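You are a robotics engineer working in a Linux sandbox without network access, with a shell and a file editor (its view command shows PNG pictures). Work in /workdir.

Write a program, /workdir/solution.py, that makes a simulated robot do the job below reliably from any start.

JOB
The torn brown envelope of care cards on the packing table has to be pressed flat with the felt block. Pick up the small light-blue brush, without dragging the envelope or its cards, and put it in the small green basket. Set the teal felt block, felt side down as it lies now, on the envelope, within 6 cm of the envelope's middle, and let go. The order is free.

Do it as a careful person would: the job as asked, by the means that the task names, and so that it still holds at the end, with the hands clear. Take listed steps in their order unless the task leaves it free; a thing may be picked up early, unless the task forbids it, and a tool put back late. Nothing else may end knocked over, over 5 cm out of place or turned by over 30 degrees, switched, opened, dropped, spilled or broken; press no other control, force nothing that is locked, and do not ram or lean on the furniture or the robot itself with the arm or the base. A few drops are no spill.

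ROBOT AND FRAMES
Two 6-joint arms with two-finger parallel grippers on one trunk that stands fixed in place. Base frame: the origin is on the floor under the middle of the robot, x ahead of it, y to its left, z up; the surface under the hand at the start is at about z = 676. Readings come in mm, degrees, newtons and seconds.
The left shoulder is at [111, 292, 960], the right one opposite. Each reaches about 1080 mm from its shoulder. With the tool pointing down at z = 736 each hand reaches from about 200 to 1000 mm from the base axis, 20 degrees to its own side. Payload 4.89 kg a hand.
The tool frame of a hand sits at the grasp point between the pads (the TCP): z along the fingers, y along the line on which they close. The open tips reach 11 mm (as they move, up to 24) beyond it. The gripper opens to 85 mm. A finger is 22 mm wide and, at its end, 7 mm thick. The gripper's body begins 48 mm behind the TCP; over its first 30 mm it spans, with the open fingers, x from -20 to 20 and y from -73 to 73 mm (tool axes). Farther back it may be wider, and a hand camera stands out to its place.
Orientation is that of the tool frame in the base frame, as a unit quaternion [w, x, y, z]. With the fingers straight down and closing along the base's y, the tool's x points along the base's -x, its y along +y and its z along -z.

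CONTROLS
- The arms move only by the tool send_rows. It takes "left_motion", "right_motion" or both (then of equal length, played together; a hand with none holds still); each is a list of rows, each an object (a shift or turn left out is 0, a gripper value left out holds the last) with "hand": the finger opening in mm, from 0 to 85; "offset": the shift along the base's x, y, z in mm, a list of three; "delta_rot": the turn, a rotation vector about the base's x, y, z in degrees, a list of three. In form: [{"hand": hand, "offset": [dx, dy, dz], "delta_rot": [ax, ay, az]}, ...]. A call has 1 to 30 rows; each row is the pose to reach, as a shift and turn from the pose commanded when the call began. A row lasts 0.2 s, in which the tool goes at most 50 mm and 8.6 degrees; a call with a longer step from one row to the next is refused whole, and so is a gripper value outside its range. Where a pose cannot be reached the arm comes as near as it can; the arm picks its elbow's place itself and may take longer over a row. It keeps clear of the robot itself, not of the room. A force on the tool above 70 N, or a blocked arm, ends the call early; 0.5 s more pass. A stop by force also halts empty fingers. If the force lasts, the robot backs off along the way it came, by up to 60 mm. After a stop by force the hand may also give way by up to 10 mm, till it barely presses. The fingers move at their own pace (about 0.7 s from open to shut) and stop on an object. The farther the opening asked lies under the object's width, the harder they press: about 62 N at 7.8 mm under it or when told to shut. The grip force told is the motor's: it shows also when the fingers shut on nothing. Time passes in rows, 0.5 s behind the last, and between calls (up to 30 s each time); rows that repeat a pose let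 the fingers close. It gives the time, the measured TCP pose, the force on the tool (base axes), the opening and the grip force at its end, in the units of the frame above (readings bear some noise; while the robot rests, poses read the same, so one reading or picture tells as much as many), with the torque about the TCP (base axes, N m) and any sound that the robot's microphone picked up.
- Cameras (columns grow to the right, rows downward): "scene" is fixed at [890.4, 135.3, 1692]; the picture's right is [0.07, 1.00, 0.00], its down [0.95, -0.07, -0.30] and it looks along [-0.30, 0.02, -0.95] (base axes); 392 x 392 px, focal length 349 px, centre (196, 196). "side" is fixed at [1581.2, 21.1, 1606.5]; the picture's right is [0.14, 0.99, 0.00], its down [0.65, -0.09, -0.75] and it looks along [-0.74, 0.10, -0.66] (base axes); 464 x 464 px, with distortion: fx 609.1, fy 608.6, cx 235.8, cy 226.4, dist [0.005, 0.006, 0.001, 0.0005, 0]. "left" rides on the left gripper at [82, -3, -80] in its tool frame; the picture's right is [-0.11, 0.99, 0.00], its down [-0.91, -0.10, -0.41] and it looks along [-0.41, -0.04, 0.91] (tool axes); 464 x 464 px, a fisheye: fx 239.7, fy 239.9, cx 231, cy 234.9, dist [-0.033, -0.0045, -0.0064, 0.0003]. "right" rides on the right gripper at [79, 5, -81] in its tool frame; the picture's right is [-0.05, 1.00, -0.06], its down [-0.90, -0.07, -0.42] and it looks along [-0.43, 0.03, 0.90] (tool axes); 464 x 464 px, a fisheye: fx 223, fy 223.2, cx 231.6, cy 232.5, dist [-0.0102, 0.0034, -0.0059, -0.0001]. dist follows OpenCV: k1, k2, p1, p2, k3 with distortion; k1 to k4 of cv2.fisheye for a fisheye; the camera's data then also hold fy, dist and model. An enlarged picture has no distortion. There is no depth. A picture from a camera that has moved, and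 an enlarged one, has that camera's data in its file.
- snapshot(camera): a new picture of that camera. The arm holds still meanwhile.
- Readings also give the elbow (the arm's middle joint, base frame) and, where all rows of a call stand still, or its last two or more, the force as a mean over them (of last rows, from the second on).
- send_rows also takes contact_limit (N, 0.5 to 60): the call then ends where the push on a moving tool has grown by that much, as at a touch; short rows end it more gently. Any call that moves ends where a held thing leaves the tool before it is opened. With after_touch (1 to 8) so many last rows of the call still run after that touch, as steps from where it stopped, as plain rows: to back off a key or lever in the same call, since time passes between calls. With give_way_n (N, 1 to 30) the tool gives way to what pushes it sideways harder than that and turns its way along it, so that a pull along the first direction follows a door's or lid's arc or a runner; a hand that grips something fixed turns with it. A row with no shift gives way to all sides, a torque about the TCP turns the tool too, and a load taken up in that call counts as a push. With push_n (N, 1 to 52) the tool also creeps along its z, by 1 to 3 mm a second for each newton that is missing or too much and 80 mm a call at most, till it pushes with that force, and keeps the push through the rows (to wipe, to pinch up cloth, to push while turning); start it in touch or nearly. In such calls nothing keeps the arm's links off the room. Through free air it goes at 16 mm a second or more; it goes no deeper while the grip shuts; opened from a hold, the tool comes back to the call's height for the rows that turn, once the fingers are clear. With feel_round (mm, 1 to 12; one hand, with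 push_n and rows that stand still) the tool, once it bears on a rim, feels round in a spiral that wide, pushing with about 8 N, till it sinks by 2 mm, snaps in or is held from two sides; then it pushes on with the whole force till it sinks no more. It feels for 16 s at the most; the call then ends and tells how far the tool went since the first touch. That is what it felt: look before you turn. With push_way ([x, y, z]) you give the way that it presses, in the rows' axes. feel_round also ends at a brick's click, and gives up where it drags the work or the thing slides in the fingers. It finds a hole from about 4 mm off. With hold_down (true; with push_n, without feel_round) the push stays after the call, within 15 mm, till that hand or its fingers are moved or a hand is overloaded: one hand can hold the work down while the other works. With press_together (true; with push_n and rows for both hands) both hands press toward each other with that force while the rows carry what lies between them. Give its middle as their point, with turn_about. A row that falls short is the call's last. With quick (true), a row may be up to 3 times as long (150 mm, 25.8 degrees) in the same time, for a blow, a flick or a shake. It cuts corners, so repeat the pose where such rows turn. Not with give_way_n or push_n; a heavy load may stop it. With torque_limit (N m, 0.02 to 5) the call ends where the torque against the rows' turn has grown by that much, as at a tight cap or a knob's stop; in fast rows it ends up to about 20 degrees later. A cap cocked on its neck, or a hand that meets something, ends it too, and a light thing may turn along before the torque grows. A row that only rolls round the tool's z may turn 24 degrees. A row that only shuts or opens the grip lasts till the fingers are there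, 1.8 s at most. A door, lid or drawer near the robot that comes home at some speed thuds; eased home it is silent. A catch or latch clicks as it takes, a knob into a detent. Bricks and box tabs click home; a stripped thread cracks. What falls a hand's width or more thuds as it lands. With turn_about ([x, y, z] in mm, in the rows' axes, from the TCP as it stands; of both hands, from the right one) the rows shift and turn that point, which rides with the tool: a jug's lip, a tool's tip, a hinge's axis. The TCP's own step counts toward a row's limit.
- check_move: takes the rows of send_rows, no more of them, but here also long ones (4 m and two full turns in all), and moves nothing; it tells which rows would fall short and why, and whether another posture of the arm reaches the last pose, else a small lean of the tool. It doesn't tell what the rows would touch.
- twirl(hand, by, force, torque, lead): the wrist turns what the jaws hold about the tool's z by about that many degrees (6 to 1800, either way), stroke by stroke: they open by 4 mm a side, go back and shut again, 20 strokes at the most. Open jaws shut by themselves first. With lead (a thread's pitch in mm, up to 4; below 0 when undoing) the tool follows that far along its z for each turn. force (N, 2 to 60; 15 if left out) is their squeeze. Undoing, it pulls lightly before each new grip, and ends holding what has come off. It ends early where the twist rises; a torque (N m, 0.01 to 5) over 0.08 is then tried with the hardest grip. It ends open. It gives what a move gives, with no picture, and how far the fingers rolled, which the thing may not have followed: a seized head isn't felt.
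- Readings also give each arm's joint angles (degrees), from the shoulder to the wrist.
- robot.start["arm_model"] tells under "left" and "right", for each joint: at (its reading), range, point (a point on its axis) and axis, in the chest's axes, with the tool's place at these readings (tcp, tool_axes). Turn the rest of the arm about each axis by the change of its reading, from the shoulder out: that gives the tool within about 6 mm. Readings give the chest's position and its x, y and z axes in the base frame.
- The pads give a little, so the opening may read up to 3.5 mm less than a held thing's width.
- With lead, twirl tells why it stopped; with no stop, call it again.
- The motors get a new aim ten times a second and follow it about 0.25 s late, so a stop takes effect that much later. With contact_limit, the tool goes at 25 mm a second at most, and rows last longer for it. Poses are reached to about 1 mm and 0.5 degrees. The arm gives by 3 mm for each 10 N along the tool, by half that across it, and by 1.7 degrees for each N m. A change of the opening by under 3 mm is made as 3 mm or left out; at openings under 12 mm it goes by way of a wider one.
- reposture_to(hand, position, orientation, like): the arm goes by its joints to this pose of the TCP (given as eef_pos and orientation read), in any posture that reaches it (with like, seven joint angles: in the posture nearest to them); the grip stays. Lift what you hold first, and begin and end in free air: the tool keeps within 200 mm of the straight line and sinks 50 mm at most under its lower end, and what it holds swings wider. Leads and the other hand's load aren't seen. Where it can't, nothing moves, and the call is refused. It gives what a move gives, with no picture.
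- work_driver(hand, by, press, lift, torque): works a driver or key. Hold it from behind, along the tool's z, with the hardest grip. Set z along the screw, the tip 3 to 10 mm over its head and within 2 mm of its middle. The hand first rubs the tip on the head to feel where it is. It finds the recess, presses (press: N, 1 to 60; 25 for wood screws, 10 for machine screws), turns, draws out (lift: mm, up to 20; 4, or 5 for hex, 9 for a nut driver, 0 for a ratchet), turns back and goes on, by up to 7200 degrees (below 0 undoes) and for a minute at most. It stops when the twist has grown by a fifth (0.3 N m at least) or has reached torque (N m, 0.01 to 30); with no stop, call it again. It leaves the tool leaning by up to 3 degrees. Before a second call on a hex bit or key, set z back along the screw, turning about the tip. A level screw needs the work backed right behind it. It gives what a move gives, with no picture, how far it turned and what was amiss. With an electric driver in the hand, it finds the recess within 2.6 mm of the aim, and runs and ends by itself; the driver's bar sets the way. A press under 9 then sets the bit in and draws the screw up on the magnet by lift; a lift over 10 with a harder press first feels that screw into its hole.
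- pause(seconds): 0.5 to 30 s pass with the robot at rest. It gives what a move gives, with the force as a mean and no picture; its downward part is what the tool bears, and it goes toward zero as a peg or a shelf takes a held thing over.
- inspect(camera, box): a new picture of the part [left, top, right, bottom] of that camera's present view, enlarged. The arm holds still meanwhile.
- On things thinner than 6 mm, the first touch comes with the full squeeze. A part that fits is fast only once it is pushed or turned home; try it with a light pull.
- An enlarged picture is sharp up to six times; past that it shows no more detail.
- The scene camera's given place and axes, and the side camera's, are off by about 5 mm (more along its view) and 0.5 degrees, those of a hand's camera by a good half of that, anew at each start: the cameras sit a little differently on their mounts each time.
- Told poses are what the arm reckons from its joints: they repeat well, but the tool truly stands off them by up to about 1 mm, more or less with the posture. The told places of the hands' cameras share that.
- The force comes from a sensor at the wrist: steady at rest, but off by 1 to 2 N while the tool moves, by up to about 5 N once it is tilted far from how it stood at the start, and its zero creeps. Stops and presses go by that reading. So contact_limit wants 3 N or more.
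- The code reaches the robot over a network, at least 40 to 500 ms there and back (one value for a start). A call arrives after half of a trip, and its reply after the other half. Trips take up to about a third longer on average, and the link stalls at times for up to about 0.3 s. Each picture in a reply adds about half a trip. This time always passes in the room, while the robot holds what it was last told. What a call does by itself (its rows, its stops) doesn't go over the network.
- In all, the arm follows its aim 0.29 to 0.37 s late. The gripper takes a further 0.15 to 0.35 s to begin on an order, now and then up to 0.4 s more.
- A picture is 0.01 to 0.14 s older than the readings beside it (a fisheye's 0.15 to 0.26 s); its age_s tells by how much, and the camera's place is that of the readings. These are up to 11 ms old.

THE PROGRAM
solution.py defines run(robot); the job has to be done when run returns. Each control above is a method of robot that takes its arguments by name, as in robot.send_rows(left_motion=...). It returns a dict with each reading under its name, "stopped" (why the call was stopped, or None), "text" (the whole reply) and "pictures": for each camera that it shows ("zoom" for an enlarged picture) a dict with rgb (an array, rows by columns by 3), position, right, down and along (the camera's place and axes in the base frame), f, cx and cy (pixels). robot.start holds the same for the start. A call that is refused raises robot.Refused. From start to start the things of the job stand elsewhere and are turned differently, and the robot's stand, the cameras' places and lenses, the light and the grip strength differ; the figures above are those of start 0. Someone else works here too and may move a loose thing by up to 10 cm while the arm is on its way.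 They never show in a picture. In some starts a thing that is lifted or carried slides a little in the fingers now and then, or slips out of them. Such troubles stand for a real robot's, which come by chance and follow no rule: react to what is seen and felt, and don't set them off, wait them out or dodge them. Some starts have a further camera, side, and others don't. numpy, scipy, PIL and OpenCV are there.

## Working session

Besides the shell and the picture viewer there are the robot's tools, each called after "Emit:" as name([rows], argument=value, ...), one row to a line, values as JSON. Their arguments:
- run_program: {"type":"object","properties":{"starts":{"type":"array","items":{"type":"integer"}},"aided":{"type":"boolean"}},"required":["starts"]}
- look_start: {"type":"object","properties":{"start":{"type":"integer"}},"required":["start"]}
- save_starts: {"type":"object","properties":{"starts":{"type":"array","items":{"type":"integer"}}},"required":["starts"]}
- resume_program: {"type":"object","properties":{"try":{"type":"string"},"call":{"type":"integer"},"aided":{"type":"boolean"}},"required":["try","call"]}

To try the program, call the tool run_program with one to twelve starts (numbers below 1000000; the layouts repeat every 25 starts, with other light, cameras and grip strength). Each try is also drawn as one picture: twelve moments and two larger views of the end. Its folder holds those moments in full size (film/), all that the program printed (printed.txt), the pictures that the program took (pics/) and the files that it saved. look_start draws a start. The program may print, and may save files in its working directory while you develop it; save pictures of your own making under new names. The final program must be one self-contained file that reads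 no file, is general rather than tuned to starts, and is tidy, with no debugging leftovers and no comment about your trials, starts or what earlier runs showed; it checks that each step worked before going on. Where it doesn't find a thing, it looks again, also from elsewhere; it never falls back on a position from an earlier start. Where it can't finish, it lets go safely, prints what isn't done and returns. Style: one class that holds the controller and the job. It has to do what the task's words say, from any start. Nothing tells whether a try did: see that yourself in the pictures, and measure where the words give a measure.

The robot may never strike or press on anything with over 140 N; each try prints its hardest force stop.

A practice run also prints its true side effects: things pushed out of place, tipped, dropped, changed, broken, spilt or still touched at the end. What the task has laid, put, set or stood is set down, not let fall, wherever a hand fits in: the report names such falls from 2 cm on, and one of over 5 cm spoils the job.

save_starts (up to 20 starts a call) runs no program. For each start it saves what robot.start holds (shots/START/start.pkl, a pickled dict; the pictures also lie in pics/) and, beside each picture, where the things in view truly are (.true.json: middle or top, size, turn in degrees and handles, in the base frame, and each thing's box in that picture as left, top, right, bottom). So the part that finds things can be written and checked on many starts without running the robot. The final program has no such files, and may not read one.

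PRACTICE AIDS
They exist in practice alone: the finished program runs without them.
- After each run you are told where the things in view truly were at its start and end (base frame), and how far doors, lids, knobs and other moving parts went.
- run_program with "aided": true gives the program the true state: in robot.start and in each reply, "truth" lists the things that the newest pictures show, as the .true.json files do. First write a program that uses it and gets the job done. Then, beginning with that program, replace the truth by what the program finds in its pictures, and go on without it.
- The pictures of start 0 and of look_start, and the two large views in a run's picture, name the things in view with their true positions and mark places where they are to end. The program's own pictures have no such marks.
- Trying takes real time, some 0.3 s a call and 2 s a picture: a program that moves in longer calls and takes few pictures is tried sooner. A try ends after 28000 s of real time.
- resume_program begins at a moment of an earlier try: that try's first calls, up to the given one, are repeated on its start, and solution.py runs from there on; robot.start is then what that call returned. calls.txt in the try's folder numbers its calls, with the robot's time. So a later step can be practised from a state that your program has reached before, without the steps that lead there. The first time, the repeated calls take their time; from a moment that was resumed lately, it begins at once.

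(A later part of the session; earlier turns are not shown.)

```bash
cd /workdir; cat dev/p2_room.py; cat dev/p4_log.py; cat dev/build.sh
```

```text
def table_height(views):
    """The level at which the wood's grain falls together in the views, and how well it does (up to 1)."""
    scores = {}
    for z in range(520, 920, 4):
        grid = level_grid(np.array([*WORK_MIDDLE, z], float), WORK_HALF, 5)
        grains = []
        for view in views:
            red, blue, light, seen = from_above(view, grid)
            wood = cv2.erode(seen * (red > 0) * (red - blue > 0.3), np.ones((3, 3)))
            grains.append((np.clip(blur(light, wood, 1) - blur(light, wood, 4), -0.08, 0.08) * wood, wood))
        scores[z] = np.mean([(a * b).sum() / np.sqrt((a * a * in_b).sum() * (b * b * in_a).sum() + 1e-2)
                             for (a, in_a), (b, in_b) in itertools.combinations(grains, 2)])
    best = max(scores, key=scores.get)
    return float(best), float(scores[best])


def pillow_points(views, table):
    """Points that fill the large pale things, with heights counted from the table."""
    grain = 12
    grid = level_grid(np.array([*WORK_MIDDLE, table + 45]), WORK_HALF + 250, grain)
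    pale, other = np.zeros((2, len(grid), len(grid)), bool)
    for view in views:
        red, blue, light, seen = from_above(view, grid)
        white = (red < 0.14) & (red > -0.3) & (red - blue < 0.3) & (light > 4.0)
        pale |= white & (seen > 0)
        other |= ~white & (seen > 0)
    filled = cv2.morphologyEx((pale & ~other & (grid[..., 0] > 300)).astype(np.uint8), cv2.MORPH_OPEN, np.ones((2, 2)))
    shapes = [c for c in cv2.findContours(filled, cv2.RETR_EXTERNAL, cv2.CHAIN_APPROX_SIMPLE)[0]
              if cv2.contourArea(c) * grain ** 2 > 12000]
    foot = cv2.dilate(cv2.drawContours(np.zeros_like(filled), shapes, -1, 1, -1), np.ones((3, 3)))
    inward = np.clip(grain * (cv2.distanceTransform(foot, cv2.DIST_L2, 3) - 1), 0, 150)[foot > 0]
    top = 55 + 85 * np.sin(inward / 150 * np.pi / 2)
    return np.vstack([np.c_[grid[foot > 0][:, :2], share * top] for share in (0.4, 0.7, 1)])


def balls_of(thing):
    """Balls (x, y, z, radius) that fill the brush or the block."""
    if thing.kind == 'brush':
        balls = [(0, 0, 11, 20), (0, 0, 28, 18), (24, -4, 9, 11)]
        balls += [(x, np.interp(x, (60, 100), (-6, -1)), 8, 7) for x in range(35, 100, 9)]
    else:
        balls = [(x, y, z, 14) for x in np.linspace(-42, 42, 7) for y in (-9, 9) for z in (11, 25)]
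    balls = np.array(balls, float)
    return np.c_[placed(thing, balls[:, :3]), thing.scale * balls[:, 3]]


def surface_points(thing):
    """Points on the basket's wall, or round the brush or the block."""
    if thing.kind != 'basket':
        balls = balls_of(thing)
        return np.vstack([balls[:, :3] + 0.8 * balls[:, 3:] * way for way in (UP, AHEAD, -AHEAD, LEFT, -LEFT)])
    floor, rim = ring(*BASKET_FLOOR, 14), ring(*BASKET[:2] - 12, BASKET[2], 18)
    loops = [floor + share * (rim - floor) for share in np.linspace(0, 1, 10)] + [ring(*BASKET, 24)]
    return placed(thing, np.vstack([np.linspace(a, b, int(apart(a, b) / 5) + 2)
                                    for loop in loops for a, b in zip(loop, np.roll(loop, 1, 0))]))


def within(points, thing, size):
    """Whether, seen from above, all points lie in a rectangle of that nominal size on the thing."""
    local = (np.atleast_2d(points) - thing.at) @ turn(UP, thing.yaw)
    return bool((np.abs(local[:, :2]) < thing.scale * size[:2] / 2).all())




# ======== development logging (not part of the final program)
import pickle, time, re
def log(*a): print(*a, file=open('log.txt', 'a'))
def ts(t): return None if t is None else f"{t.kind} {np.round(t.at,1).tolist()} yaw {wrap(t.yaw):.0f} roll {t.roll} sc {t.scale:.2f} q {t.quality:.2f} sh {t.shown:.2f}"
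def short(v):
    if isinstance(v, np.ndarray): return np.round(v).tolist() if v.size < 5 else ''
    if isinstance(v, (str, int, float, bool, type(None), np.bool_)): return v
    return ''
class Dev(Job):
    n = 0
    def send(s, rows, **kw):
        ok = super().send(rows, **kw); r = s.now; h = s.hand
        extra = [re.sub('the force on the tool changed by.*', 'touch', l)[:150] for l in r['text'].split('\n') if not l.startswith(('left_', 'right_', 'chest', 't:', 'left joints', 'right joints'))]
        log('   ', r['t'], h, len(rows), r[h + '_eef_pos'], 'w', r[h + '_grip_width'], r[h + '_grasp_force'], *extra); return ok
    def view_of(s, camera, picture, masked=True):
        v = super().view_of(camera, picture, masked); s.n += 1; v['id'] = f'{s.n:02d}{camera}'
        pickle.dump({**{k: x for k, x in v.items() if k not in ('layers', 'rgb')}, 'png': cv2.imencode('.png', np.dstack([v['rgb'], (v['layers'][..., 3] * 255).astype(np.uint8)]))[1]}, open(f"v{v['id']}.pkl", 'wb')); return v
    def find(s, name, views, near=None, leniency=0.0):
        t = super().find(name, views, near, leniency); log('  find', name, [v['id'] for v in views], 'far' if near is None else 'near', ts(t)); return t
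    def grasps(s, thing, *a):
        t0 = time.process_time(); G = super().grasps(thing, *a)
        for g in G[:1]: log('  grasp', g.hand, 'cost %.0f room %.0f lean %.0f open %.0f camz %.0f' % (g.cost, g.room, np.degrees(np.arccos(-g.frame[2, 2])), g.opening, (g.frame @ s.arms[g.hand].camera)[2]), '%.1fs' % (time.process_time() - t0))
        return G
def wrapm(n):
    f = getattr(Job, n)
    def g(s, *a, **k):
        log('>', n, *[short(x) for x in a]); r = f(s, *a, **k); log('<', n, short(r), *(['table', s.table] if n in ('survey', 'touch_table') else []), *([s.arms[s.hand].camera_error.round(1), round(s.arms[s.hand].camera_trust, 2)] if n == 'calibrate_camera' else [])); return r
    setattr(Dev, n, g)
for n_ in 'survey touch_table calibrate_camera search take put put_aside review look_over tip_over'.split():
    if hasattr(Job, n_): wrapm(n_)
def run(robot): Dev(robot).run()
cd /workdir/dev; cat p1_base.py p2_room.py p3_job.py "$@" > ../solution.py; python3 -c "import ast;ast.parse(open('/workdir/solution.py').read())"
```

```bash
cd /workdir; head -c 29000 dev/p3_job.py
```

```text
class Job:
    """Controls the robot and does the job."""

    def __init__(self, robot):
        self.robot = robot
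        self.now = dict(robot.start)
        self.fixed_cameras = [name for name in robot.start['pictures'] if name not in HANDS]
        self.arms = {hand: self.measure_arm(hand) for hand in HANDS}
        self.hand = None            # the hand at work; the other one is parked
        self.load = None            # what that hand holds, and the tool's pose when it took it
        self.table = None
        self.pillows = np.zeros((0, 3))
        self.things = {}            # where each thing was last seen
        self.scales = {}            # sizes measured from close by
        self.mistaken = []          # sightings that a closer look did not bear out
        self.done = set()

    # ------------------------------------------------------------ the arms

    def pose(self, hand=None):
        hand = hand or self.hand
        w, x, y, z = self.now[hand + '_orientation']
        return np.array(self.now[hand + '_eef_pos'], float), Rotation.from_quat([x, y, z, w]).as_matrix()

    def opening(self, hand=None):
        return float(np.clip(self.now[(hand or self.hand) + '_grip_width'], 0, OPEN))

    def measure_arm(self, hand):
        """Link lengths and the camera's place on the tool, from the start readings."""
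        model = self.robot.start['arm_model'][hand]
        point, axis = np.array(model['point']), np.array(model['axis'])
        x, _, z = np.array(model['tool_axes'])
        hinge, sense = axis[1], np.sign(axis[6] @ z)
        link = unit(np.cross(z, hinge))
        place, frame = self.pose(hand)
        return SimpleNamespace(
            base=point[0] + self.now['chest position'], side=(point[5] - point[0]) @ hinge,
            upper=np.linalg.norm(np.cross(point[3] - point[1], hinge)),
            fore=np.linalg.norm(np.cross(point[4] - point[3], hinge)),
            link=(point[6] - point[5]) @ link, tool=(model['tcp'] - point[5]) @ z, sense=sense,
            zero=model['at'][6] - sense * np.degrees(np.arctan2(np.cross(link, x) @ z, link @ x)),
            camera=(self.robot.start['pictures'][hand]['position'] - place) @ frame,
            camera_error=np.zeros(3), camera_trust=0.5)

    def posture(self, hand, place, frame):
        """How the arm stands for a tool pose; slack is what the elbow could still stretch."""
        arm, x, z = self.arms[hand], frame[:, 0], frame[:, 2]
        wrist = place - arm.tool * z - arm.base
        heading = np.arctan2(wrist[1], wrist[0]) - np.arcsin(np.clip(arm.side / np.hypot(*wrist[:2]), -1, 1))
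        hinge = np.array([-np.sin(heading), np.cos(heading), 0])
        link = unit(np.cross(z, hinge))
        span = wrist - arm.link * link - arm.side * hinge
        roll = wrap(arm.zero + arm.sense * np.degrees(np.arctan2(-link @ frame[:, 1], link @ x)))
        slack = arm.upper + arm.fore - np.linalg.norm(span)
        return SimpleNamespace(heading=np.degrees(heading), hinge=hinge, wrist=wrist, span=span, roll=roll,
                               slack=slack, possible=3 < slack < 600 and abs(roll) < 171)

    def strain(self, hand, place, frame):
        """A cost for working at this pose and over it: infinite out of reach, nil well inside it."""
        cost = 0
        for rise in (0, HOVER):
            posture = self.posture(hand, place + rise * UP, frame)
            if not posture.possible:
                return np.inf
            cost = max(cost, 0.8 * (30 - posture.slack), 0.2 * (posture.slack - 480), 0.5 * (abs(posture.roll) - 160))
        return cost

    def arm_balls(self, hand, place, frame, opening):
        """Balls that fill the gripper and the arm at a tool pose."""
        arm, posture = self.arms[hand], self.posture(hand, place, frame)
        gripper = gripper_balls(opening, arm.camera)
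        length = np.linalg.norm(posture.span)
        along = (length ** 2 + arm.upper ** 2 - arm.fore ** 2) / (2 * length)
        across = np.sqrt(max(arm.upper ** 2 - along ** 2, 0))
        elbow = (along * posture.span + across * np.cross(posture.span, posture.hinge)) / length
        aside = arm.side * posture.hinge
        links = ((aside, elbow + aside, 9, 58), (elbow, posture.span, 10, 46),
                 (posture.span, posture.span + aside, 4, 48), (posture.span + aside, posture.wrist, 3, 48))
        return np.vstack([np.c_[place + gripper[:, :3] @ frame.T, gripper[:, 3]]]
                         + [np.c_[arm.base + np.linspace(a, b, n), np.full(n, r)] for a, b, n, r in links])

    def way(self, start, end, step):
        """Tool poses from start to end, one for each row, that keep the elbow and the wrist in their ranges."""
        arm = self.arms[self.hand]
        first, last = self.posture(self.hand, *start), self.posture(self.hand, *end)
        change = Rotation.from_matrix(end[1] @ start[1].T).as_quat()
        by_joints = arm.sense * (first.roll - last.roll) + last.heading - first.heading
        yaw = by_joints + wrap(2 * np.degrees(np.arctan2(change[2], change[3])) - by_joints)
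        lean = Rotation.from_matrix(turn(UP, -yaw) @ end[1] @ start[1].T).as_rotvec(degrees=True)

        def between(share):
            frame = turn(UP, share * yaw) @ turn(lean, share) @ start[1]
            outward, hinge, _ = turn(UP, first.heading + share * (last.heading - first.heading)).T
            place = arm.base + arm.side * hinge + arm.link * unit(np.cross(frame[:, 2], hinge)) + arm.tool * frame[:, 2]
            rise = start[0][2] + share * (end[0][2] - start[0][2]) - place[2]
            reach = (1 - share) * np.hypot(*first.span[:2]) + share * np.hypot(*last.span[:2])
            most = np.sqrt(max((arm.upper + arm.fore - 3.5) ** 2 - rise ** 2, 0))
            return place + rise * UP + min(reach, most) * outward, frame

        length = 8 * np.linalg.norm(np.diff([between(i / 8)[0] for i in range(9)], axis=0), axis=1).max()
        count = int(max(length / step, (abs(yaw) + np.linalg.norm(lean)) / 8))
        shares = np.cumsum([0.3, 0.65, *[1] * count, 0.65, 0.3] if step > CREEP else [1] * (count + 1))
        return [between(share) for share in shares / shares[-1]]

    # ------------------------------------------------------------ moving

    @staticmethod
    def rows(start, poses):
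        return [{'offset': (place - start[0]).tolist(),
                 'delta_rot': Rotation.from_matrix(frame @ start[1].T).as_rotvec(degrees=True).tolist()}
                for place, frame in poses]

    def send(self, rows, **limits):
        """Play rows with the hand at work; true if nothing stopped them."""
        reply = self.robot.send_rows(**{self.hand + '_motion': rows}, **limits)
        self.now.update(reply)
        return not reply['stopped']

    def follow(self, poses, opening=None, **limits):
        """Go through the poses; true if the tool got to the last one unhindered."""
        start = self.pose()
        for first in range(0, len(poses), 30):
            part = poses[first:first + 30]
            rows = self.rows(start, part)
            if opening is not None:
                rows[0]['hand'] = float(opening)
            if not self.send(rows, **limits) or np.linalg.norm(self.pose()[0] - part[-1][0]) > 6:
                return False
            start = self.pose()
        return True

    def grip(self, opening):
        self.send([{'hand': float(np.clip(opening, 0, OPEN))}, {}, {}])

    def rise(self, height, step=20):
        place, frame = self.pose()
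        return self.follow(self.way((place, frame), (place + height * UP, frame), step))

    def feel_down(self, place, frame, slow):
        """Sink to a pose, slowly over the last stretch; true if something was met on the way."""
        here = self.pose()
        near = (place + min(slow, max(here[0][2] - place[2] - 1, 0)) * UP, frame)
        return not self.follow(self.way(here, near, CREEP) + self.way(near, (place, frame), 2), contact_limit=TOUCH)

    def obstacles(self, without=None):
        points = [surface_points(thing) for name, thing in self.things.items() if name not in ('envelope', without)]
        return cKDTree(np.vstack([np.zeros((1, 3)), self.pillows + self.table * UP, *points]))

    @staticmethod
    def gap(obstacles, balls):
        """The least distance between the balls and the obstacles, up to 40."""
        return min(40.0, float((obstacles.query(balls[:, :3], distance_upper_bound=100)[0] - balls[:, 3]).min()))

    def load_balls(self, place, frame):
        """Balls that fill the held thing when the tool is at that pose."""
        if not self.load:
            return np.zeros((0, 4))
        balls = balls_of(self.load.thing)
        return np.c_[place + (balls[:, :3] - self.load.place) @ self.load.frame @ frame.T, balls[:, 3]]

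    def route(self, place, frame):
        """The lowest way to a pose that is clear of the things on the table, else the clearest one."""
        obstacles = self.obstacles(without=self.load and self.load.thing.kind)
        start, end, best = self.pose(), (place, frame), None
        detours = (0, 70, -70, 140, -140) if self.load else (0,)
        margin = 16 if self.load else 25
        for rise, aside in sorted(itertools.product((0, 30, 60, 100, 150, 220), detours),
                                  key=lambda choice: 5 * choice[0] + abs(choice[1])):
            up, over = (start[0] + rise * UP, start[1]), (place + max(0, start[0][2] + rise - place[2]) * UP, frame)
            if start[0][2] - place[2] > 150 > rise:
                over = (place + (rise + 60) * UP, frame)
                up = start
            across = self.way(up, over, STRIDE)
            if aside:
                middle = across[len(across) // 2]
                middle = (middle[0] + aside * unit(np.cross(UP, place - start[0] + 1e-3)), middle[1])
                across = self.way(up, middle, STRIDE) + self.way(middle, over, STRIDE)
            room = min(self.gap(obstacles, np.r_[self.arm_balls(self.hand, *pose, self.opening() if self.load else OPEN),
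                                                 self.load_balls(*pose)]) for pose in across)
            room -= 100 * any(not self.posture(self.hand, *pose).possible for pose in across[3:])
            if best is None or room > best[0] + 2:
                best = (room, up, across, over)
            if room >= margin:
                break
        _, up, poses, over = best
        if up[0][2] > start[0][2]:
            poses = self.way(start, up, STRIDE) + poses
        if over[0][2] > place[2]:
            poses = poses + self.way(over, end, STRIDE)
        return poses

    def travel(self, place, frame, opening=None):
        return self.follow(self.route(place, frame), opening)

    def in_reach(self, poses):
        """Ask the robot, which also minds its own body, whether the hand can go through the poses."""
        picked = [poses[i] for i in np.linspace(0, len(poses) - 1, min(len(poses), 16)).round().astype(int)]
        reply = self.robot.check_move(**{self.hand + '_motion': self.rows(self.pose(), picked)})
        return 'fall short' not in reply['text']

    def park(self):
        """Take the hand at work up to its own side, open and with its camera on the table."""
        place = np.array([480, np.copysign(330, self.arms[self.hand].base[1]), self.table + 400])
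        if np.linalg.norm(self.pose()[0] - place) > 40:
            self.travel(place, tool_frame(0), OPEN)

    def engage(self, hand):
        """Make this the hand at work, with the other one out of its way."""
        if hand != self.hand:
            self.hand = HANDS[1 - HANDS.index(hand)]
            self.park()
            self.hand = hand

    # ------------------------------------------------------------ looking

    def view_of(self, camera, picture, masked=True):
        """A view in which the robot and its load are left out, and a hand camera's mount error is undone."""
        if camera in HANDS:
            error = self.pose(camera)[1] @ self.arms[camera].camera_error
            picture = {**picture, 'position': picture['position'] - error}
        balls = [self.arm_balls(hand, *self.pose(hand), self.opening(hand)) for hand in HANDS]
        if self.load:
            balls.append(self.load_balls(*self.pose()))
        return make_view(picture, np.vstack(balls) if masked else ())

    def look(self, camera=None, masked=True):
        camera = camera or self.hand
        return self.view_of(camera, self.robot.snapshot(camera=camera)['pictures'][camera], masked)

    def enlarged(self, places):
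        """Enlarged views of these places from the fixed cameras."""
        views = []
        for camera, place in itertools.product(self.fixed_cameras, places):
            whole = self.robot.start['pictures'][camera]
            pixel, inside = project(whole, place)
            size = min(whole['rgb'].shape[:2])
            half = int(min(230 * whole['f'] / np.linalg.norm(place - whole['position']), size / 2))
            if inside:
                column, row = (int(value) for value in np.clip(pixel, half, size - half))
                reply = self.robot.inspect(camera=camera, box=[column - half, row - half, column + half, row + half])
                views.append(self.view_of(camera, reply['pictures']['zoom']))
        return views

    def find(self, name, views, near=None, leniency=0.0):
        """Look for a thing in the views, round near or all over the table, and note it if it is there."""
        kind, known = KINDS[name], self.things.get(name)
        middle = np.array([*(WORK_MIDDLE if near is None else near[:2]), self.table])
        scales = [self.scales[name]] if name in self.scales else [0.9, 1.0, 1.1]
        best, least = None, kind.least - leniency
        for view in views:
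            starts = guesses(name, view, middle, WORK_HALF if near is None else 170, scales)
            if known and near is not None:
                starts.append(known)
            for start, roll in itertools.product(starts, kind.rolls):
                foot = np.r_[start.at[:2], self.support(start.at) if name in CARRIED else self.table]
                thing = fit(changed(start, at=foot, roll=roll), view, 3 if name in self.scales else 4)
                thing.score = thing.quality * np.sqrt(thing.shown) - 0.03 * bool(roll)
                if near is None and any(other.kind == name and apart(other.at, thing.at) < 30 for other in self.mistaken):
                    thing.score -= 0.2
                if thing.score > least:
                    best, least = thing, thing.score
        if best:
            self.things[name] = best
        return best

    def track(self, name, view, leniency=0.0):
        """Find a thing near its last place in a hand camera's view, which also settles its size."""
        thing = self.find(name, [view], self.things[name].at, leniency) if name in self.things else None
        if thing and thing.shown > 0.85 and thing.score > KINDS[name].least + 0.05 and not thing.roll:
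            self.scales.setdefault(name, thing.scale)
        return thing

    def support(self, place):
        """The height of what a thing at that place lies on."""
        basket, envelope = self.things.get('basket'), self.things.get('envelope')
        if basket and within(place, basket, BASKET_FLOOR):
            return self.table + BASKET_FLOOR[2] * basket.scale
        return self.table + PAPER * bool(envelope and within(place, envelope, ENVELOPE + 40))

    def look_over(self, place):
        """Bring a hand camera over a place, or as near as it gets, and return its view."""
        options = []
        for hand, yaw, lean, short in itertools.product(HANDS, range(0, 360, 30), (0, -25), (0, 80, 160)):
            arm, frame = self.arms[hand], tool_frame(yaw, lean)
            eye = np.r_[place[:2] - short * unit((place - arm.base)[:2]), self.table + 310]
            pose = (eye - frame @ arm.camera, frame)
            posture = self.posture(hand, *pose)
            if posture.possible and abs(posture.roll) < 160:
                swing = abs(posture.roll - self.posture(hand, *self.pose(hand)).roll)
                options.append((short - lean + 0.2 * swing + 100 * (hand != self.hand), hand, pose))
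        if not options:
            return []
        _, hand, pose = min(options, key=lambda option: option[0])
        self.engage(hand)
        self.travel(*pose, OPEN)
        return [self.look()]

    def vantages(self, name, last):
        """Sets of views in which to seek a thing, from the cheapest to a sweep of the whole table."""
        spots = [np.array([WORK_MIDDLE[0] + x, WORK_MIDDLE[1] + y, self.table])
                 for x in (-190, 170) for y in (0, 300, -300)]
        if last is not None:
            yield self.enlarged([last])
            yield self.look_over(last)
        yield [self.look(camera) for camera in (*self.fixed_cameras, *HANDS)]
        for self.hand in sorted(HANDS, key=lambda hand: hand == self.hand):
            self.park()
        yield self.enlarged(spots) if name == 'brush' else [self.look(camera) for camera in self.fixed_cameras]
        for spot in spots:
            yield self.look_over(spot)

    def search(self, name, hint=None):
        """Find a thing whose place is not known, looking from more and more places."""
        last = self.things.pop(name, None)
        seen = []
        for views in self.vantages(name, last.at if hint is None and last else hint):
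            seen += views
            if self.find(name, views):
                return
        if not self.find(name, seen, leniency=0.17):
            raise RuntimeError(f'the {name} is nowhere to be seen')

    # ------------------------------------------------------------ getting to know the place

    def survey(self):
        """Find the table's rough height, the pillows and the four things of the job."""
        views = [self.view_of(*item) for item in self.robot.start['pictures'].items()]
        self.table, match = table_height(views)
        if match < 0.22:
            for self.hand in HANDS:
                self.rise(60)
            self.hand = None
            views += [self.look(camera) for camera in (*self.fixed_cameras, *HANDS)]
            self.table, match = table_height(views)
            if match < 0.12:
                raise RuntimeError('the table is not recognised')
        self.pillows = pillow_points(views, self.table)
        for name in ('basket', 'envelope', 'block'):
            if not self.find(name, views):
                self.search(name)
        self.search('brush', self.things['envelope'].at)

    def calibrate_camera(self):
        """Measure the hand camera's mount error on the shut fingertips, with the tool upright."""
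        arm, (place, frame) = self.arms[self.hand], self.pose()
        tips = SimpleNamespace(kind='fingertips', at=place + tip_reach(0) * frame[:, 2], scale=1.0, roll=0,
                               yaw=np.degrees(np.arctan2(frame[1, 0], frame[0, 0])))
        seen = fit(tips, self.look(masked=False), 2)
        if seen.quality > arm.camera_trust and apart(seen.at, tips.at) < 10:
            arm.camera_error = arm.camera_error + (seen.at - tips.at) @ frame
            arm.camera_trust = seen.quality

    def bare_spot(self, tried):
        """A place of free table between the basket and the envelope that the upright hand can touch."""
        envelope, obstacles, frame = self.things['envelope'], self.obstacles(), tool_frame(0)
        middle = (self.things['basket'].at + envelope.at) / 2
        options = []
        for x, y in itertools.product(range(-150, 31, 30), range(-60, 181, 30)):
            place = np.array([middle[0] + x, middle[1] + y, self.table + tip_reach(0)])
            if not within(place, envelope, ENVELOPE + 100) and all(apart(place, old) > 50 for old in tried):
                room = self.gap(obstacles, self.arm_balls(self.hand, place, frame, 0) + [0, 0, 0, 20])
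                options.append((0.1 * np.hypot(x, y) - room + self.strain(self.hand, place, frame), place))
        return min(options, key=lambda option: option[0])[1], frame

    def touch_table(self):
        """Get the table's exact height with a light touch of the shut fingers."""
        tried = []
        for _ in range(5):
            place, frame = self.bare_spot(tried)
            tried.append(place)
            if not self.travel(place + 90 * UP, frame, 0):
                continue
            self.calibrate_camera()
            view = self.look()
            for name in ('basket', 'block'):
                self.find(name, [view], place)
            if self.gap(self.obstacles(), self.arm_balls(self.hand, place, frame, 0)) < 8:
                continue
            met = self.feel_down(place - 35 * UP, frame, 60) and self.bears(place - 35 * UP, frame)
            height = self.pose()[0][2] - tip_reach(0)
            self.rise(100)
            if met and height < self.table + 24:
                for thing in self.things.values():
                    thing.at[2] += height - self.table
                self.table = height
                return
        raise RuntimeError('the table could not be felt')

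    def bears(self, place, frame):
        """After a touch, sink on toward the pose to tell a firm support from a false alarm."""
        for _ in range(4):
            before = self.pose()[0][2]
            if not self.feel_down(place, frame, 60):
                return False
            if before - self.pose()[0][2] < 1.5:
                break
        return True

    # ------------------------------------------------------------ planning

    @staticmethod
    def cheapest(options, extra, count=1):
        """The best options once extra(option), which is slow to reckon, is added to their costs."""
        ranked = []
        for option in sorted(options, key=lambda option: option.cost):
            if option.cost == np.inf or (len(ranked) >= count and option.cost >= ranked[count - 1].cost):
                break
            option.cost += extra(option)
            if option.cost < np.inf:
                ranked = sorted(ranked + [option], key=lambda option: option.cost)
        return ranked[:count]

    @staticmethod
    def crowding(room):
        """A cost for having so little room."""
        return 2 * max(0, 10 - room) + 10 * max(0, 2 - room)

    def grasps(self, thing, hands, count):
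        """The best ways to take a thing, leaning the tool only as far as the reach asks for."""
        if thing.kind == 'block':
            width, low, twists, leans = BLOCK[1] * thing.scale, 5, (0,), range(-40, 41, 10)
        elif thing.roll:
            width, low, leans = HEAD * thing.scale, 4, range(-50, 51, 5)
            twists = range(-40, 41, 10) if thing.roll == 180 else (0,)
        elif GRIP_TUFT:
            width, low, twists, leans = TUFT * thing.scale, 17 * thing.scale + 2.5, range(-60, 61, 10), range(-50, 51, 5)
        else:
            width, low, twists, leans = HEAD * thing.scale, 3, range(-40, 41, 10), range(-50, 51, 5)
        options = []
        for hand, flip, twist, lean in itertools.product(hands, (0, 180), twists, leans):
            frame = tool_frame(thing.yaw + flip + twist, lean)
            # The pads' lower corner stays at the height low, and their axis meets the thing's 8 mm from the tips.
            tips = thing.at + 8 * frame[:, 2]
            tips[2] = thing.at[2] + low + 10 * abs(frame[2, 0])
            place = tips - tip_reach(width) * frame[:, 2]
            swing = abs(self.posture(hand, place, frame).roll - self.now[hand + '_joint angles'][6])
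            cost = abs(lean) + 0.5 * max(lean, 0) + 0.4 * abs(twist) + 0.03 * swing + self.strain(hand, place, frame)
            cost += 25 * (self.hand not in (None, hand)) + 15 * (thing.kind == 'brush' and not flip)
            options += [SimpleNamespace(thing=thing, hand=hand, place=place, frame=frame, width=width,
                                        opening=min(width + spare, OPEN), cost=cost + (30 - spare) / 2)
                        for spare in (30, 14)]
        obstacles, onward = self.obstacles(without=thing.kind), {}

        def extra(grasp):
            balls = self.arm_balls(grasp.hand, grasp.place, grasp.frame, grasp.opening)
            bulky = balls[balls[:, 3] > 15]
            grasp.room = min(self.gap(obstacles, balls), (bulky[:, 2] - bulky[:, 3]).min() - self.table - 15)
            key = (grasp.hand, grasp.frame.tobytes())
            if key not in onward:
                onward[key] = self.placing(grasp)
            return self.crowding(grasp.room) + (onward[key].cost if onward[key] else np.inf)

        return self.cheapest(options, extra, count)

    def placing(self, grasp):
        """The best tool pose at which a thing, so held, rests in its goal; None if there is none."""
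        thing, goal = grasp.thing, self.things[GOALS[grasp.thing.kind]]
        rests = []
        if thing.kind == 'brush':
            for flip, skew, shift in itertools.product((0, 180), (0, 15, -15, 30, -30), (0, 5, 10, 15, 20)):
                yaw = goal.yaw + flip + skew
                head = goal.at + (shift - (HANDLE - HEAD / 2) / 2 * thing.scale) * turn(UP, yaw)[:, 0]
                rests.append((head, yaw, 0.1 * abs(skew) + 0.2 * shift))
        else:
            inward = unit((self.arms[grasp.hand].base - goal.at) * [1, 1, 0])
            for yaw, short in itertools.product(range(0, 360, 15), (10, 22, 34)):
                rests.append((goal.at + short * inward, goal.yaw + yaw, short - 10 + 0.05 * abs(wrap(yaw, 90))))
        options, held_at = [], self.posture(grasp.hand, grasp.place, grasp.frame).roll
        for at, yaw, cost in rests:
            rest = changed(thing, at=np.r_[at[:2], self.support(goal.at)], yaw=yaw)
            spin = turn(UP, yaw - thing.yaw)
            place, frame = rest.at + spin @ (grasp.place - thing.at), spin @ grasp.frame
            cost += self.strain(grasp.hand, place, frame)
            if cost < np.inf:
                roll = self.now[grasp.hand + '_joint angles'][6] if self.load else held_at
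                cost += 0.03 * abs(self.posture(grasp.hand, place, frame).roll - roll)
                options.append(SimpleNamespace(thing=rest, place=place, frame=frame, cost=cost))
        obstacles = self.obstacles(without=thing.kind) if options else None

        def extra(option):
            balls = self.arm_balls(grasp.hand, option.place, option.frame, grasp.width + LET_GO)
            return self.crowding(self.gap(obstacles, np.r_[balls, balls_of(option.thing)]))

        return next(iter(self.cheapest(options, extra)), None)

    # ------------------------------------------------------------ taking and putting

    def approach(self, name):
        """Bring an open hand over the thing, ready to take it; true if it got there."""
        for grasp in self.grasps(self.things[name], HANDS, 1) + [
                grasp for hand in HANDS for grasp in self.grasps(self.things[name], [hand], 1)]:
            self.engage(grasp.hand)
            poses = self.route(grasp.place + HOVER * UP, grasp.frame)
            if self.in_reach(poses + [(grasp.place, grasp.frame)]):
                return self.follow(poses, OPEN)
        raise RuntimeError(f'the {name} is out of reach')

    def sight(self, name):
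        """Look at the thing and what is round it from where the hand is; None if it isn't seen."""
        view = self.look()
        for other in ('basket', 'envelope', *CARRIED):
            if other != name and other in self.things and apart(self.things[other].at, view['position']) < 260:
                self.track(other, view, -0.08)
        return self.track(name, view, 0.15)

    def holding(self):
        return self.now[self.hand + '_grasp_force'] > 4 and self.opening() > self.load.squeezed + 1.5

    def take(self, name):
        """Pick the thing up, looking again at every stage; true if it is in the hand."""
        if not self.approach(name):
            return False
        for _ in range(4):
            thing = self.sight(name)
            if not thing:
                self.mistaken.append(self.things[name])
                self.search(name)
                return False
            grasp = next(iter(self.grasps(thing, [self.hand], 1)), None)
            if not grasp:
                return False
            place, frame = self.pose()
            if apart(place, grasp.place) < 30 and np.trace(frame.T @ grasp.frame) > 2.9:
                break
            if not self.travel(grasp.place + HOVER * UP, grasp.frame):
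                return False
        else:
            return False
        if not self.follow(self.way(self.pose(), (grasp.place + 60 * UP, grasp.frame), 15), grasp.opening):
            return False
        met = self.feel_down(grasp.place, grasp.frame, 4)
        still = self.track(name, self.look(), 0.2)
        if not still or apart(still.at, thing.at) > 7 or (met and self.pose()[0][2] > grasp.place[2] + 8):
            self.rise(HOVER)
            return False
    
```

```bash
cd /workdir; tail -c +29001 dev/p3_job.py; ls runs/006_start0; cat runs/006_start0/log.txt
```

```text
    if met:
            self.rise(6, CREEP)
        self.grip(grasp.width - SQUEEZE)
        grasp.place, grasp.frame = self.pose()
        grasp.squeezed, self.load = grasp.width - SQUEEZE, grasp
        if self.holding():
            grasp.width = self.opening()
            self.rise(LIFT, 8)
        if not self.holding():
            self.let_go()
            return False
        return True

    def let_go(self):
        """Open the fingers a little, draw the hand up and open it wide."""
        self.load = None
        self.grip(self.opening() + LET_GO)
        self.rise(max(40, self.table + 160 - self.pose()[0][2]))
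        self.grip(OPEN)

    def put(self, name):
        """Carry the held thing to its goal and lower it till it is borne; true if it rests there, still held."""
        goal = GOALS[name]
        for _ in range(5):
            plan = self.placing(self.load)
            if not plan or not self.holding():
                return False
            hover = BASKET[2] * self.things[goal].scale + 26 if goal == 'basket' else LIFT
            if not self.travel(plan.place + hover * UP, plan.frame):
                continue
            before = self.things[goal]
            if not self.track(goal, self.look(), 0.1) and not self.find(goal, self.enlarged([before.at]), before.at):
                return False
            plan, (place, frame) = self.placing(self.load), self.pose()
            if not plan or apart(place, plan.place) > 25 or np.trace(frame.T @ plan.frame) < 2.9:
                continue
            if apart(place, plan.place) > 2 or np.trace(frame.T @ plan.frame) < 2.999:
                if not self.follow(self.way((place, frame), (plan.place + hover * UP, plan.frame), 15)):
                    continue
            floor = (plan.place - 10 * UP, plan.frame)
            met = self.feel_down(*floor, 28)
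            if met and self.holding() and self.pose()[0][2] > plan.place[2] + 5:
                self.bears(*floor)
            if not self.holding():
                return False
            if self.pose()[0][2] < plan.place[2] + 30:
                return True
            self.rise(plan.place[2] + hover - self.pose()[0][2])
        return False

    def put_aside(self):
        """Set what is held on free table, or failing that on whatever is under it, and let go."""
        if self.holding():
            spot, _ = self.bare_spot([])
            frame = self.pose()[1]
            rest = self.load.place[2] - self.load.thing.at[2] + self.table
            if self.strain(self.hand, spot, frame) < np.inf:
                self.travel(np.r_[spot[:2], rest + LIFT], frame)
            place, frame = self.pose()
            floor = (np.r_[place[:2], rest - 10], frame)
            if self.holding() and self.feel_down(*floor, 28) and self.holding():
                self.bears(*floor)
        self.let_go()

    def in_place(self, name):
        """Whether the thing, as last seen, lies where the job wants it."""
        thing, goal = self.things[name], self.things[GOALS[name]]
        if name == 'brush':
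            return within(placed(thing, np.array([[-HEAD / 2, 0, 12], [HANDLE, 0, 7]])), goal, BASKET_FLOOR + 16)
        return not thing.roll and apart(thing.at, goal.at) < 45

    def shift(self, name):
        """Make one attempt at taking a thing to its goal, and see where it is afterwards."""
        if not self.take(name):
            return
        rested = self.put(name)
        where, lost = self.pose()[0], not self.holding()
        if rested or lost:
            self.let_go()
        else:
            self.put_aside()
            where = self.pose()[0]
        self.things[name].at = np.r_[where[:2], self.table]
        if not self.sight(name) or self.things[name].score < KINDS[name].least:
            self.search(name, np.r_[where[:2], self.table])
        if not rested and not lost:
            self.search(GOALS[name])
        if rested and self.in_place(name):
            self.done.add(name)

    def review(self):
        """With the hand parked, see that what was done still holds."""
        self.park()
        for name in sorted(self.done):
            goal = GOALS[name]
            views = self.enlarged([self.things[goal].at])
            seen = all(self.find(each, views[:1], self.things[each].at) for each in (goal, name))
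            if not (seen and self.in_place(name)):
                views = self.look_over(self.things[goal].at)
                for each in (goal, name):
                    if not self.find(each, views, self.things[each].at):
                        self.search(each)
                if not self.in_place(name):
                    self.done.discard(name)

    def work(self):
        self.survey()
        first = self.grasps(self.things['brush'], HANDS, 1)
        self.engage(first[0].hand if first else HANDS[int(self.things['brush'].at[1] < 0)])
        self.touch_table()
        attempts = dict.fromkeys(CARRIED, 8)
        while any(attempts[name] and name not in self.done for name in CARRIED):
            for name in CARRIED:
                while attempts[name] and name not in self.done:
                    attempts[name] -= 1
                    try:
                        self.shift(name)
                    except (RuntimeError, self.robot.Refused) as trouble:
                        print(f'Trouble with the {name}: {trouble}')
                        attempts[name] //= 2
                        if self.load:
                            self.put_aside()
            self.review()

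    def run(self):
        try:
            self.work()
        except (RuntimeError, self.robot.Refused) as trouble:
            print(f'Stopping: {trouble}')
        try:
            if self.load:
                self.put_aside()
            if self.hand:
                self.park()
        except self.robot.Refused as trouble:
            print(f'The hand could not be cleared: {trouble}')
        for name, task in (('brush', 'the brush in the basket'), ('block', 'the felt block on the envelope')):
            print(f"{'Done' if name in self.done else 'Not done'}: {task}.")


def run(robot):
    Job(robot).run()
calls.txt
film
film.png
log.txt
pics
printed.txt
solution.py
v01scene.pkl
v02right.pkl
v03left.pkl
v04side.pkl
v05scene.pkl
v06side.pkl
v07left.pkl
v08left.pkl
v09left.pkl
v10left.pkl
v11left.pkl
v12left.pkl
v13left.pkl
v14left.pkl
v15left.pkl
v16left.pkl
v17scene.pkl
v18side.pkl
v19scene.pkl
v20side.pkl
> survey
  find basket ['01scene', '02right', '03left', '04side'] far basket [591.9, -51.8, 680.0] yaw 92 roll 0 sc 0.95 q 0.91 sh 1.00
  find envelope ['01scene', '02right', '03left', '04side'] far envelope [905.9, 177.8, 680.0] yaw 3 roll 0 sc 0.95 q 0.70 sh 1.00
  find block ['01scene', '02right', '03left', '04side'] far block [496.4, 354.4, 680.0] yaw 112 roll 0 sc 0.83 q 0.96 sh 1.00
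> search brush [906.0, 178.0, 680.0]
  find brush ['05scene', '06side'] far brush [901.7, 114.5, 681.5] yaw 21 roll 0 sc 0.98 q 0.66 sh 1.00
< search None
< survey None table 680.0
  grasp left cost 11 room 27 lean nan open 59 camz 81 0.1s
    8.4 right 11 [480.0, -330.2, 1080.1] w 85.1 0.0
> touch_table
    13.4 left 21 [718.7, 122.9, 794.2] w 0.0 50.0
> calibrate_camera
< calibrate_camera None [-3.3 -4.4 -0. ] 0.77
  find basket ['08left'] near None
  find block ['08left'] near None
    20.9 left 30 [719.3, 122.5, 699.8] w 0.0 50.1 stopped in row 30 (left hand): touch
    22.2 left 17 [718.8, 123.3, 699.6] w 0.0 49.9 stopped in row 4 (left hand): touch
    24.8 left 9 [718.2, 123.3, 799.0] w 0.0 49.3
< touch_table None table 675.8423727505706
> take brush
  grasp left cost 12 room 27 lean nan open 59 camz 81 0.1s
  grasp left cost 12 room 27 lean nan open 59 camz 81 0.1s
  grasp right cost 76 room 25 lean 25 open 59 camz 108 0.3s
    30.8 left 23 [902.3, 114.7, 820.6] w 85.1 0.0
  find envelope ['09left'] near envelope [905.7, 171.9, 675.8] yaw 4 roll 0 sc 0.94 q 0.68 sh 1.00
  find brush ['09left'] near brush [900.6, 108.9, 677.3] yaw 21 roll 0 sc 1.01 q 0.65 sh 1.00
  grasp left cost 7 room 24 lean nan open 59 camz 81 0.1s
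    34.0 left 6 [900.6, 109.5, 780.2] w 59.2 0.1
    37.8 left 15 [900.4, 108.5, 720.4] w 59.2 0.1
  find brush ['10left'] near brush [900.4, 108.5, 677.3] yaw 21 roll 0 sc 1.01 q 0.67 sh 1.00
    40.6 left 3 [900.4, 108.5, 720.7] w 29.7 47.1
    42.8 left 7 [900.6, 108.4, 748.5] w 29.7 47.3
< take True
> put brush
    47.2 left 18 [593.1, -94.3, 803.3] w 29.7 47.6
  find basket ['11left'] near basket [594.7, -54.0, 675.8] yaw 92 roll 0 sc 0.95 q 0.97 sh 0.83
    49.0 left 4 [595.9, -96.4, 804.1] w 29.7 47.7
    54.6 left 28 [596.7, -96.9, 725.0] w 29.7 47.5 stopped in row 25 (left hand): touch
< put True
    56.4 left 3 [596.7, -96.9, 725.0] w 44.4 0.0
    59.0 left 9 [596.4, -96.7, 835.6] w 44.4 0.0
    61.0 left 3 [596.5, -96.7, 835.6] w 85.1 0.2
  find basket ['12left'] near basket [595.0, -53.7, 675.8] yaw 92 roll 0 sc 0.95 q 0.97 sh 1.00
  find brush ['12left'] near brush [596.2, -96.2, 680.1] yaw 91 roll 0 sc 1.01 q 0.75 sh 1.00
> take block
  grasp left cost 4 room 10 lean 0 open 62 camz 81 0.0s
  grasp left cost 4 room 10 lean 0 open 62 camz 81 0.0s
  grasp right cost 90 room 3 lean 30 open 62 camz 111 0.1s
    67.5 left 23 [496.6, 354.5, 803.7] w 85.1 0.1
  find block ['13left'] near block [494.5, 358.1, 675.8] yaw 112 roll 0 sc 0.87 q 0.92 sh 1.00
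  grasp left cost 4 room 11 lean 0 open 64 camz 81 0.0s
    69.9 left 6 [494.3, 358.3, 764.1] w 64.0 0.1
    73.7 left 15 [494.6, 358.4, 703.8] w 64.0 0.1
  find block ['14left'] near block [494.0, 359.1, 675.8] yaw 112 roll 0 sc 0.87 q 0.92 sh 0.98
    76.6 left 3 [494.7, 358.3, 703.9] w 34.1 60.6
    78.8 left 7 [494.5, 358.3, 731.6] w 34.1 61.0
< take True
> put block
    85.7 left 30 [896.6, 174.7, 739.3] w 34.1 60.2
    86.7 left 1 [896.6, 174.9, 733.4] w 34.1 60.3
  find envelope ['15left'] near envelope [905.8, 174.6, 675.8] yaw 4 roll 0 sc 0.94 q 0.65 sh 0.68
    88.5 left 4 [896.6, 177.8, 733.9] w 34.1 60.4
    92.2 left 18 [895.6, 177.4, 705.8] w 34.1 60.4 stopped in row 15 (left hand): touch
< put True
    94.0 left 3 [895.5, 177.4, 705.8] w 48.4 0.1
    96.8 left 10 [895.9, 177.2, 835.9] w 48.4 0.1
    98.7 left 3 [895.9, 177.1, 836.0] w 85.1 0.0
  find envelope ['16left'] near envelope [905.6, 173.9, 675.8] yaw 3 roll 0 sc 0.94 q 0.74 sh 1.00
  find block ['16left'] near block [896.6, 178.6, 677.3] yaw 94 roll 0 sc 0.87 q 0.90 sh 1.00
> review
    103.5 left 18 [479.6, 329.8, 1075.5] w 85.1 0.0
  find envelope ['17scene'] near envelope [905.6, 177.3, 675.8] yaw 3 roll 0 sc 0.94 q 0.74 sh 1.00
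  find block ['17scene'] near block [897.4, 183.1, 677.3] yaw 94 roll 0 sc 0.87 q 0.95 sh 1.00
  find basket ['19scene'] near basket [593.9, -49.1, 675.8] yaw 92 roll 0 sc 0.95 q 0.93 sh 1.00
  find brush ['19scene'] near brush [594.1, -92.6, 680.1] yaw 91 roll 0 sc 1.01 q 0.65 sh 1.00
< review None
```

View /workdir/runs/006_start0/film.png

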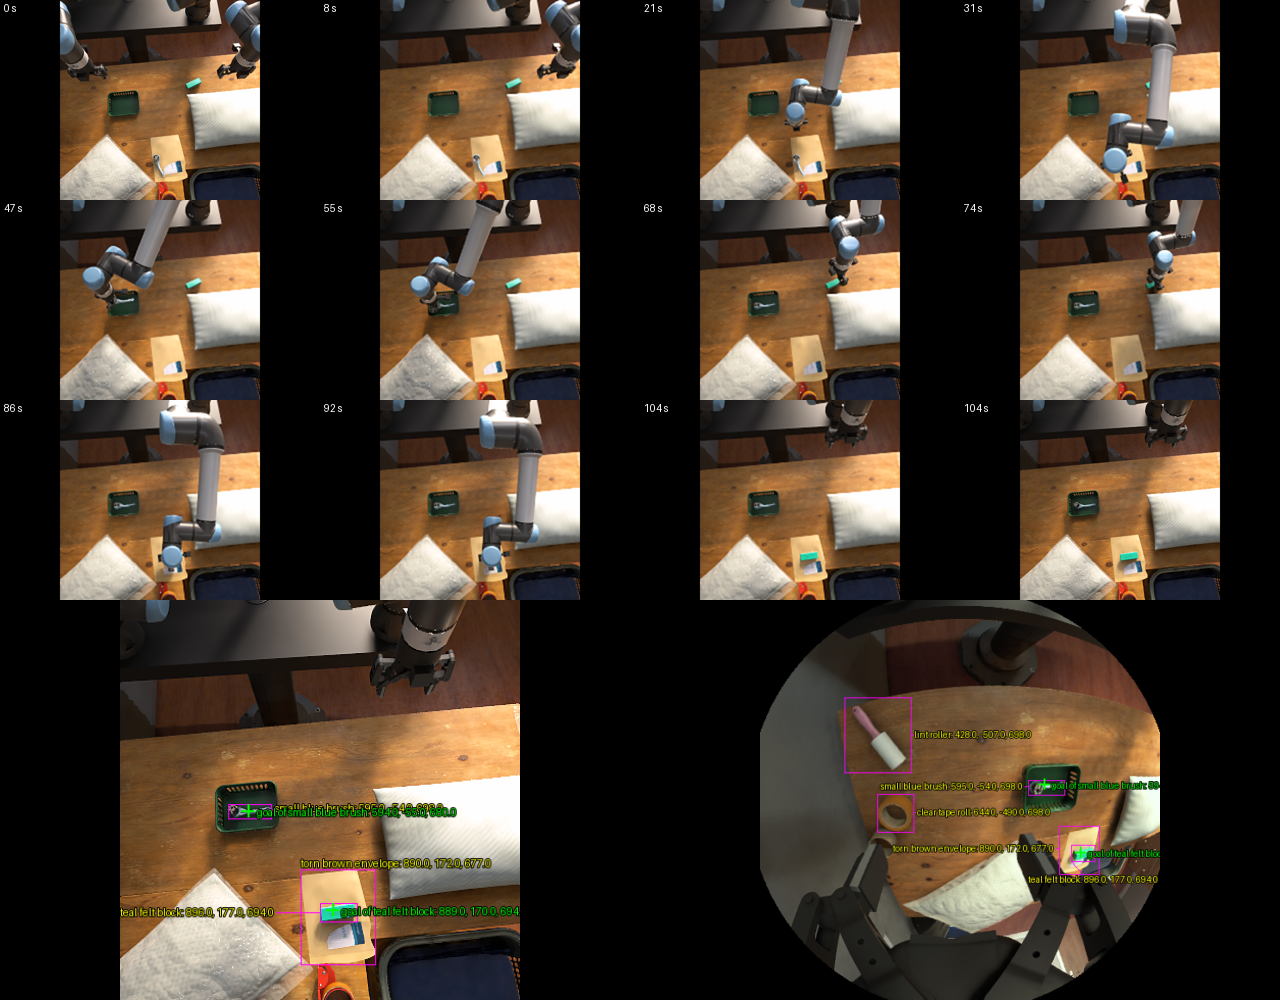

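```bash
cd /workdir; sed -i 's/np.arccos(-g.frame\[2, 2\])/np.arccos(np.clip(-g.frame[2, 2], -1, 1))/' dev/p4_log.py; sh dev/build.sh p4_log.py; cat runs/006_start3/log.txt | cut -c1-150
```

```text
> survey
  find basket ['01scene', '02right', '03left', '04side'] far basket [698.7, -109.2, 680.0] yaw 87 roll 0 sc 0.93 q 0.93 sh 1.00
  find envelope ['01scene', '02right', '03left', '04side'] far envelope [1021.6, 90.4, 680.0] yaw -1 roll 0 sc 0.93 q 0.75 sh 1.00
  find block ['01scene', '02right', '03left', '04side'] far block [592.2, 113.8, 680.0] yaw 94 roll 0 sc 0.89 q 0.91 sh 1.00
> search brush [1022.0, 90.0, 680.0]
  find brush ['05scene', '06side'] far brush [1018.3, 28.8, 681.5] yaw 17 roll 0 sc 0.85 q 0.71 sh 1.00
< search None
< survey None table 680.0
  grasp left cost 79 room 38 lean 40 open 55 camz 116 0.4s
    8.2 right 8 [479.9, -330.1, 1080.2] w 85.1 0.2
> touch_table
    12.6 left 18 [829.9, 50.2, 794.1] w 0.0 45.6
> calibrate_camera
< calibrate_camera None [-0.8  0.9  0. ] 0.63
  find basket ['08left'] near None
  find block ['08left'] near None
    19.7 left 30 [830.5, 50.6, 703.2] w 0.0 46.1 stopped in row 29 (left hand): touch
    21.0 left 18 [830.1, 50.7, 703.2] w 0.0 45.8 stopped in row 4 (left hand): touch
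    23.6 left 9 [829.9, 50.7, 803.5] w 0.0 45.9
< touch_table None table 679.4423727505706
> take brush
  grasp left cost 78 room 38 lean 40 open 55 camz 116 0.4s
  grasp left cost 78 room 38 lean 40 open 55 camz 116 0.3s
  grasp right cost 115 room 21 lean 45 open 55 camz 116 0.1s
    30.7 left 27 [1009.9, 34.6, 821.6] w 85.1 0.0
  find envelope ['09left'] near None
  find brush ['09left'] near brush [1015.1, 27.6, 680.9] yaw 17 roll 0 sc 0.84 q 0.69 sh 1.00
  grasp left cost 72 room 39 lean 40 open 54 camz 116 0.2s
    34.1 left 6 [1006.9, 33.0, 782.2] w 54.0 0.1
    37.9 left 15 [1006.5, 33.1, 722.8] w 54.4 0.2
  find brush ['10left'] near brush [1014.7, 27.3, 680.9] yaw 17 roll 0 sc 0.84 q 0.73 sh 1.00
    40.8 left 3 [1006.5, 33.1, 722.7] w 25.2 82.7
    43.0 left 7 [1006.5, 33.1, 750.7] w 25.2 82.5
< take True
> put brush
    47.3 left 17 [693.6, -82.5, 804.5] w 25.2 82.6
  find basket ['11left'] near basket [693.0, -112.6, 679.4] yaw 87 roll 0 sc 0.94 q 0.97 sh 0.62
    49.2 left 4 [687.0, -84.2, 804.8] w 25.2 81.9
    54.8 left 28 [687.8, -85.4, 726.8] w 25.2 82.2 stopped in row 25 (left hand): touch
< put True
    56.5 left 3 [687.8, -85.4, 726.8] w 39.6 0.1
    59.1 left 9 [687.4, -85.3, 839.6] w 39.6 0.1
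    61.2 left 3 [687.4, -85.2, 839.6] w 84.8 0.2
  find basket ['12left'] near basket [693.0, -113.1, 679.4] yaw 87 roll 0 sc 0.94 q 0.96 sh 0.90
  find block ['12left'] near None
  find brush ['12left'] near brush [684.2, -94.3, 683.7] yaw -64 roll 0 sc 0.84 q 0.72 sh 1.00
> take block
  grasp left cost 34 room 40 lean 30 open 64 camz 114 0.1s
  grasp left cost 34 room 40 lean 30 open 64 camz 114 0.1s
  grasp right cost 145 room 5 lean 40 open 64 camz 17 0.1s
    66.1 left 14 [591.8, 121.5, 808.9] w 84.8 0.0
  find basket ['13left'] near basket [692.3, -114.1, 679.4] yaw 88 roll 0 sc 0.94 q 0.93 sh 0.67
  find brush ['13left'] near brush [684.0, -95.0, 683.7] yaw -63 roll 0 sc 0.84 q 0.74 sh 1.00
  find block ['13left'] near block [593.1, 101.8, 679.4] yaw 93 roll 0 sc 0.93 q 0.92 sh 1.00
  grasp left cost 34 room 40 lean 30 open 66 camz 114 0.1s
    69.1 left 6 [592.4, 108.6, 769.4] w 66.1 0.1
    72.8 left 15 [593.1, 109.1, 708.4] w 66.1 0.1
  find block ['14left'] near block [593.1, 100.2, 679.4] yaw 93 roll 0 sc 0.93 q 0.91 sh 0.97
    75.4 left 3 [593.1, 109.1, 708.6] w 35.6 84.0
    77.5 left 7 [593.1, 109.2, 736.5] w 35.6 84.5
< take True
> put block
    81.5 left 16 [1005.7, 98.0, 737.8] w 35.6 83.8
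  find envelope ['15left'] near envelope [1012.8, 90.4, 679.4] yaw -1 roll 0 sc 0.94 q 0.77 sh 0.60
    83.4 left 4 [997.8, 97.2, 738.8] w 35.6 84.9
    87.2 left 18 [997.3, 97.9, 710.8] w 35.6 84.1 stopped in row 16 (left hand): touch
< put True
    88.9 left 3 [997.1, 98.0, 710.4] w 50.0 0.2
    91.7 left 10 [997.2, 98.2, 839.8] w 50.0 0.0
    93.4 left 3 [997.3, 98.2, 839.2] w 84.8 0.0
  find envelope ['16left'] near envelope [1018.3, 88.8, 679.4] yaw -0 roll 0 sc 0.93 q 0.73 sh 0.90
  find block ['16left'] near block [1003.2, 93.0, 680.9] yaw 148 roll 0 sc 0.93 q 0.93 sh 1.00
> review
    99.9 left 26 [480.0, 329.7, 1079.4] w 84.8 0.0
  find envelope ['17scene'] near envelope [1021.4, 89.9, 679.4] yaw -1 roll 0 sc 0.93 q 0.75 sh 1.00
  find block ['17scene'] near block [1007.0, 94.8, 680.9] yaw 149 roll 0 sc 0.93 q 0.82 sh 1.00
  find basket ['19scene'] near basket [697.9, -109.2, 679.4] yaw 87 roll 0 sc 0.94 q 0.96 sh 1.00
  find brush ['19scene'] near brush [688.5, -91.2, 683.7] yaw -63 roll 0 sc 0.84 q 0.81 sh 1.00
< review None
```

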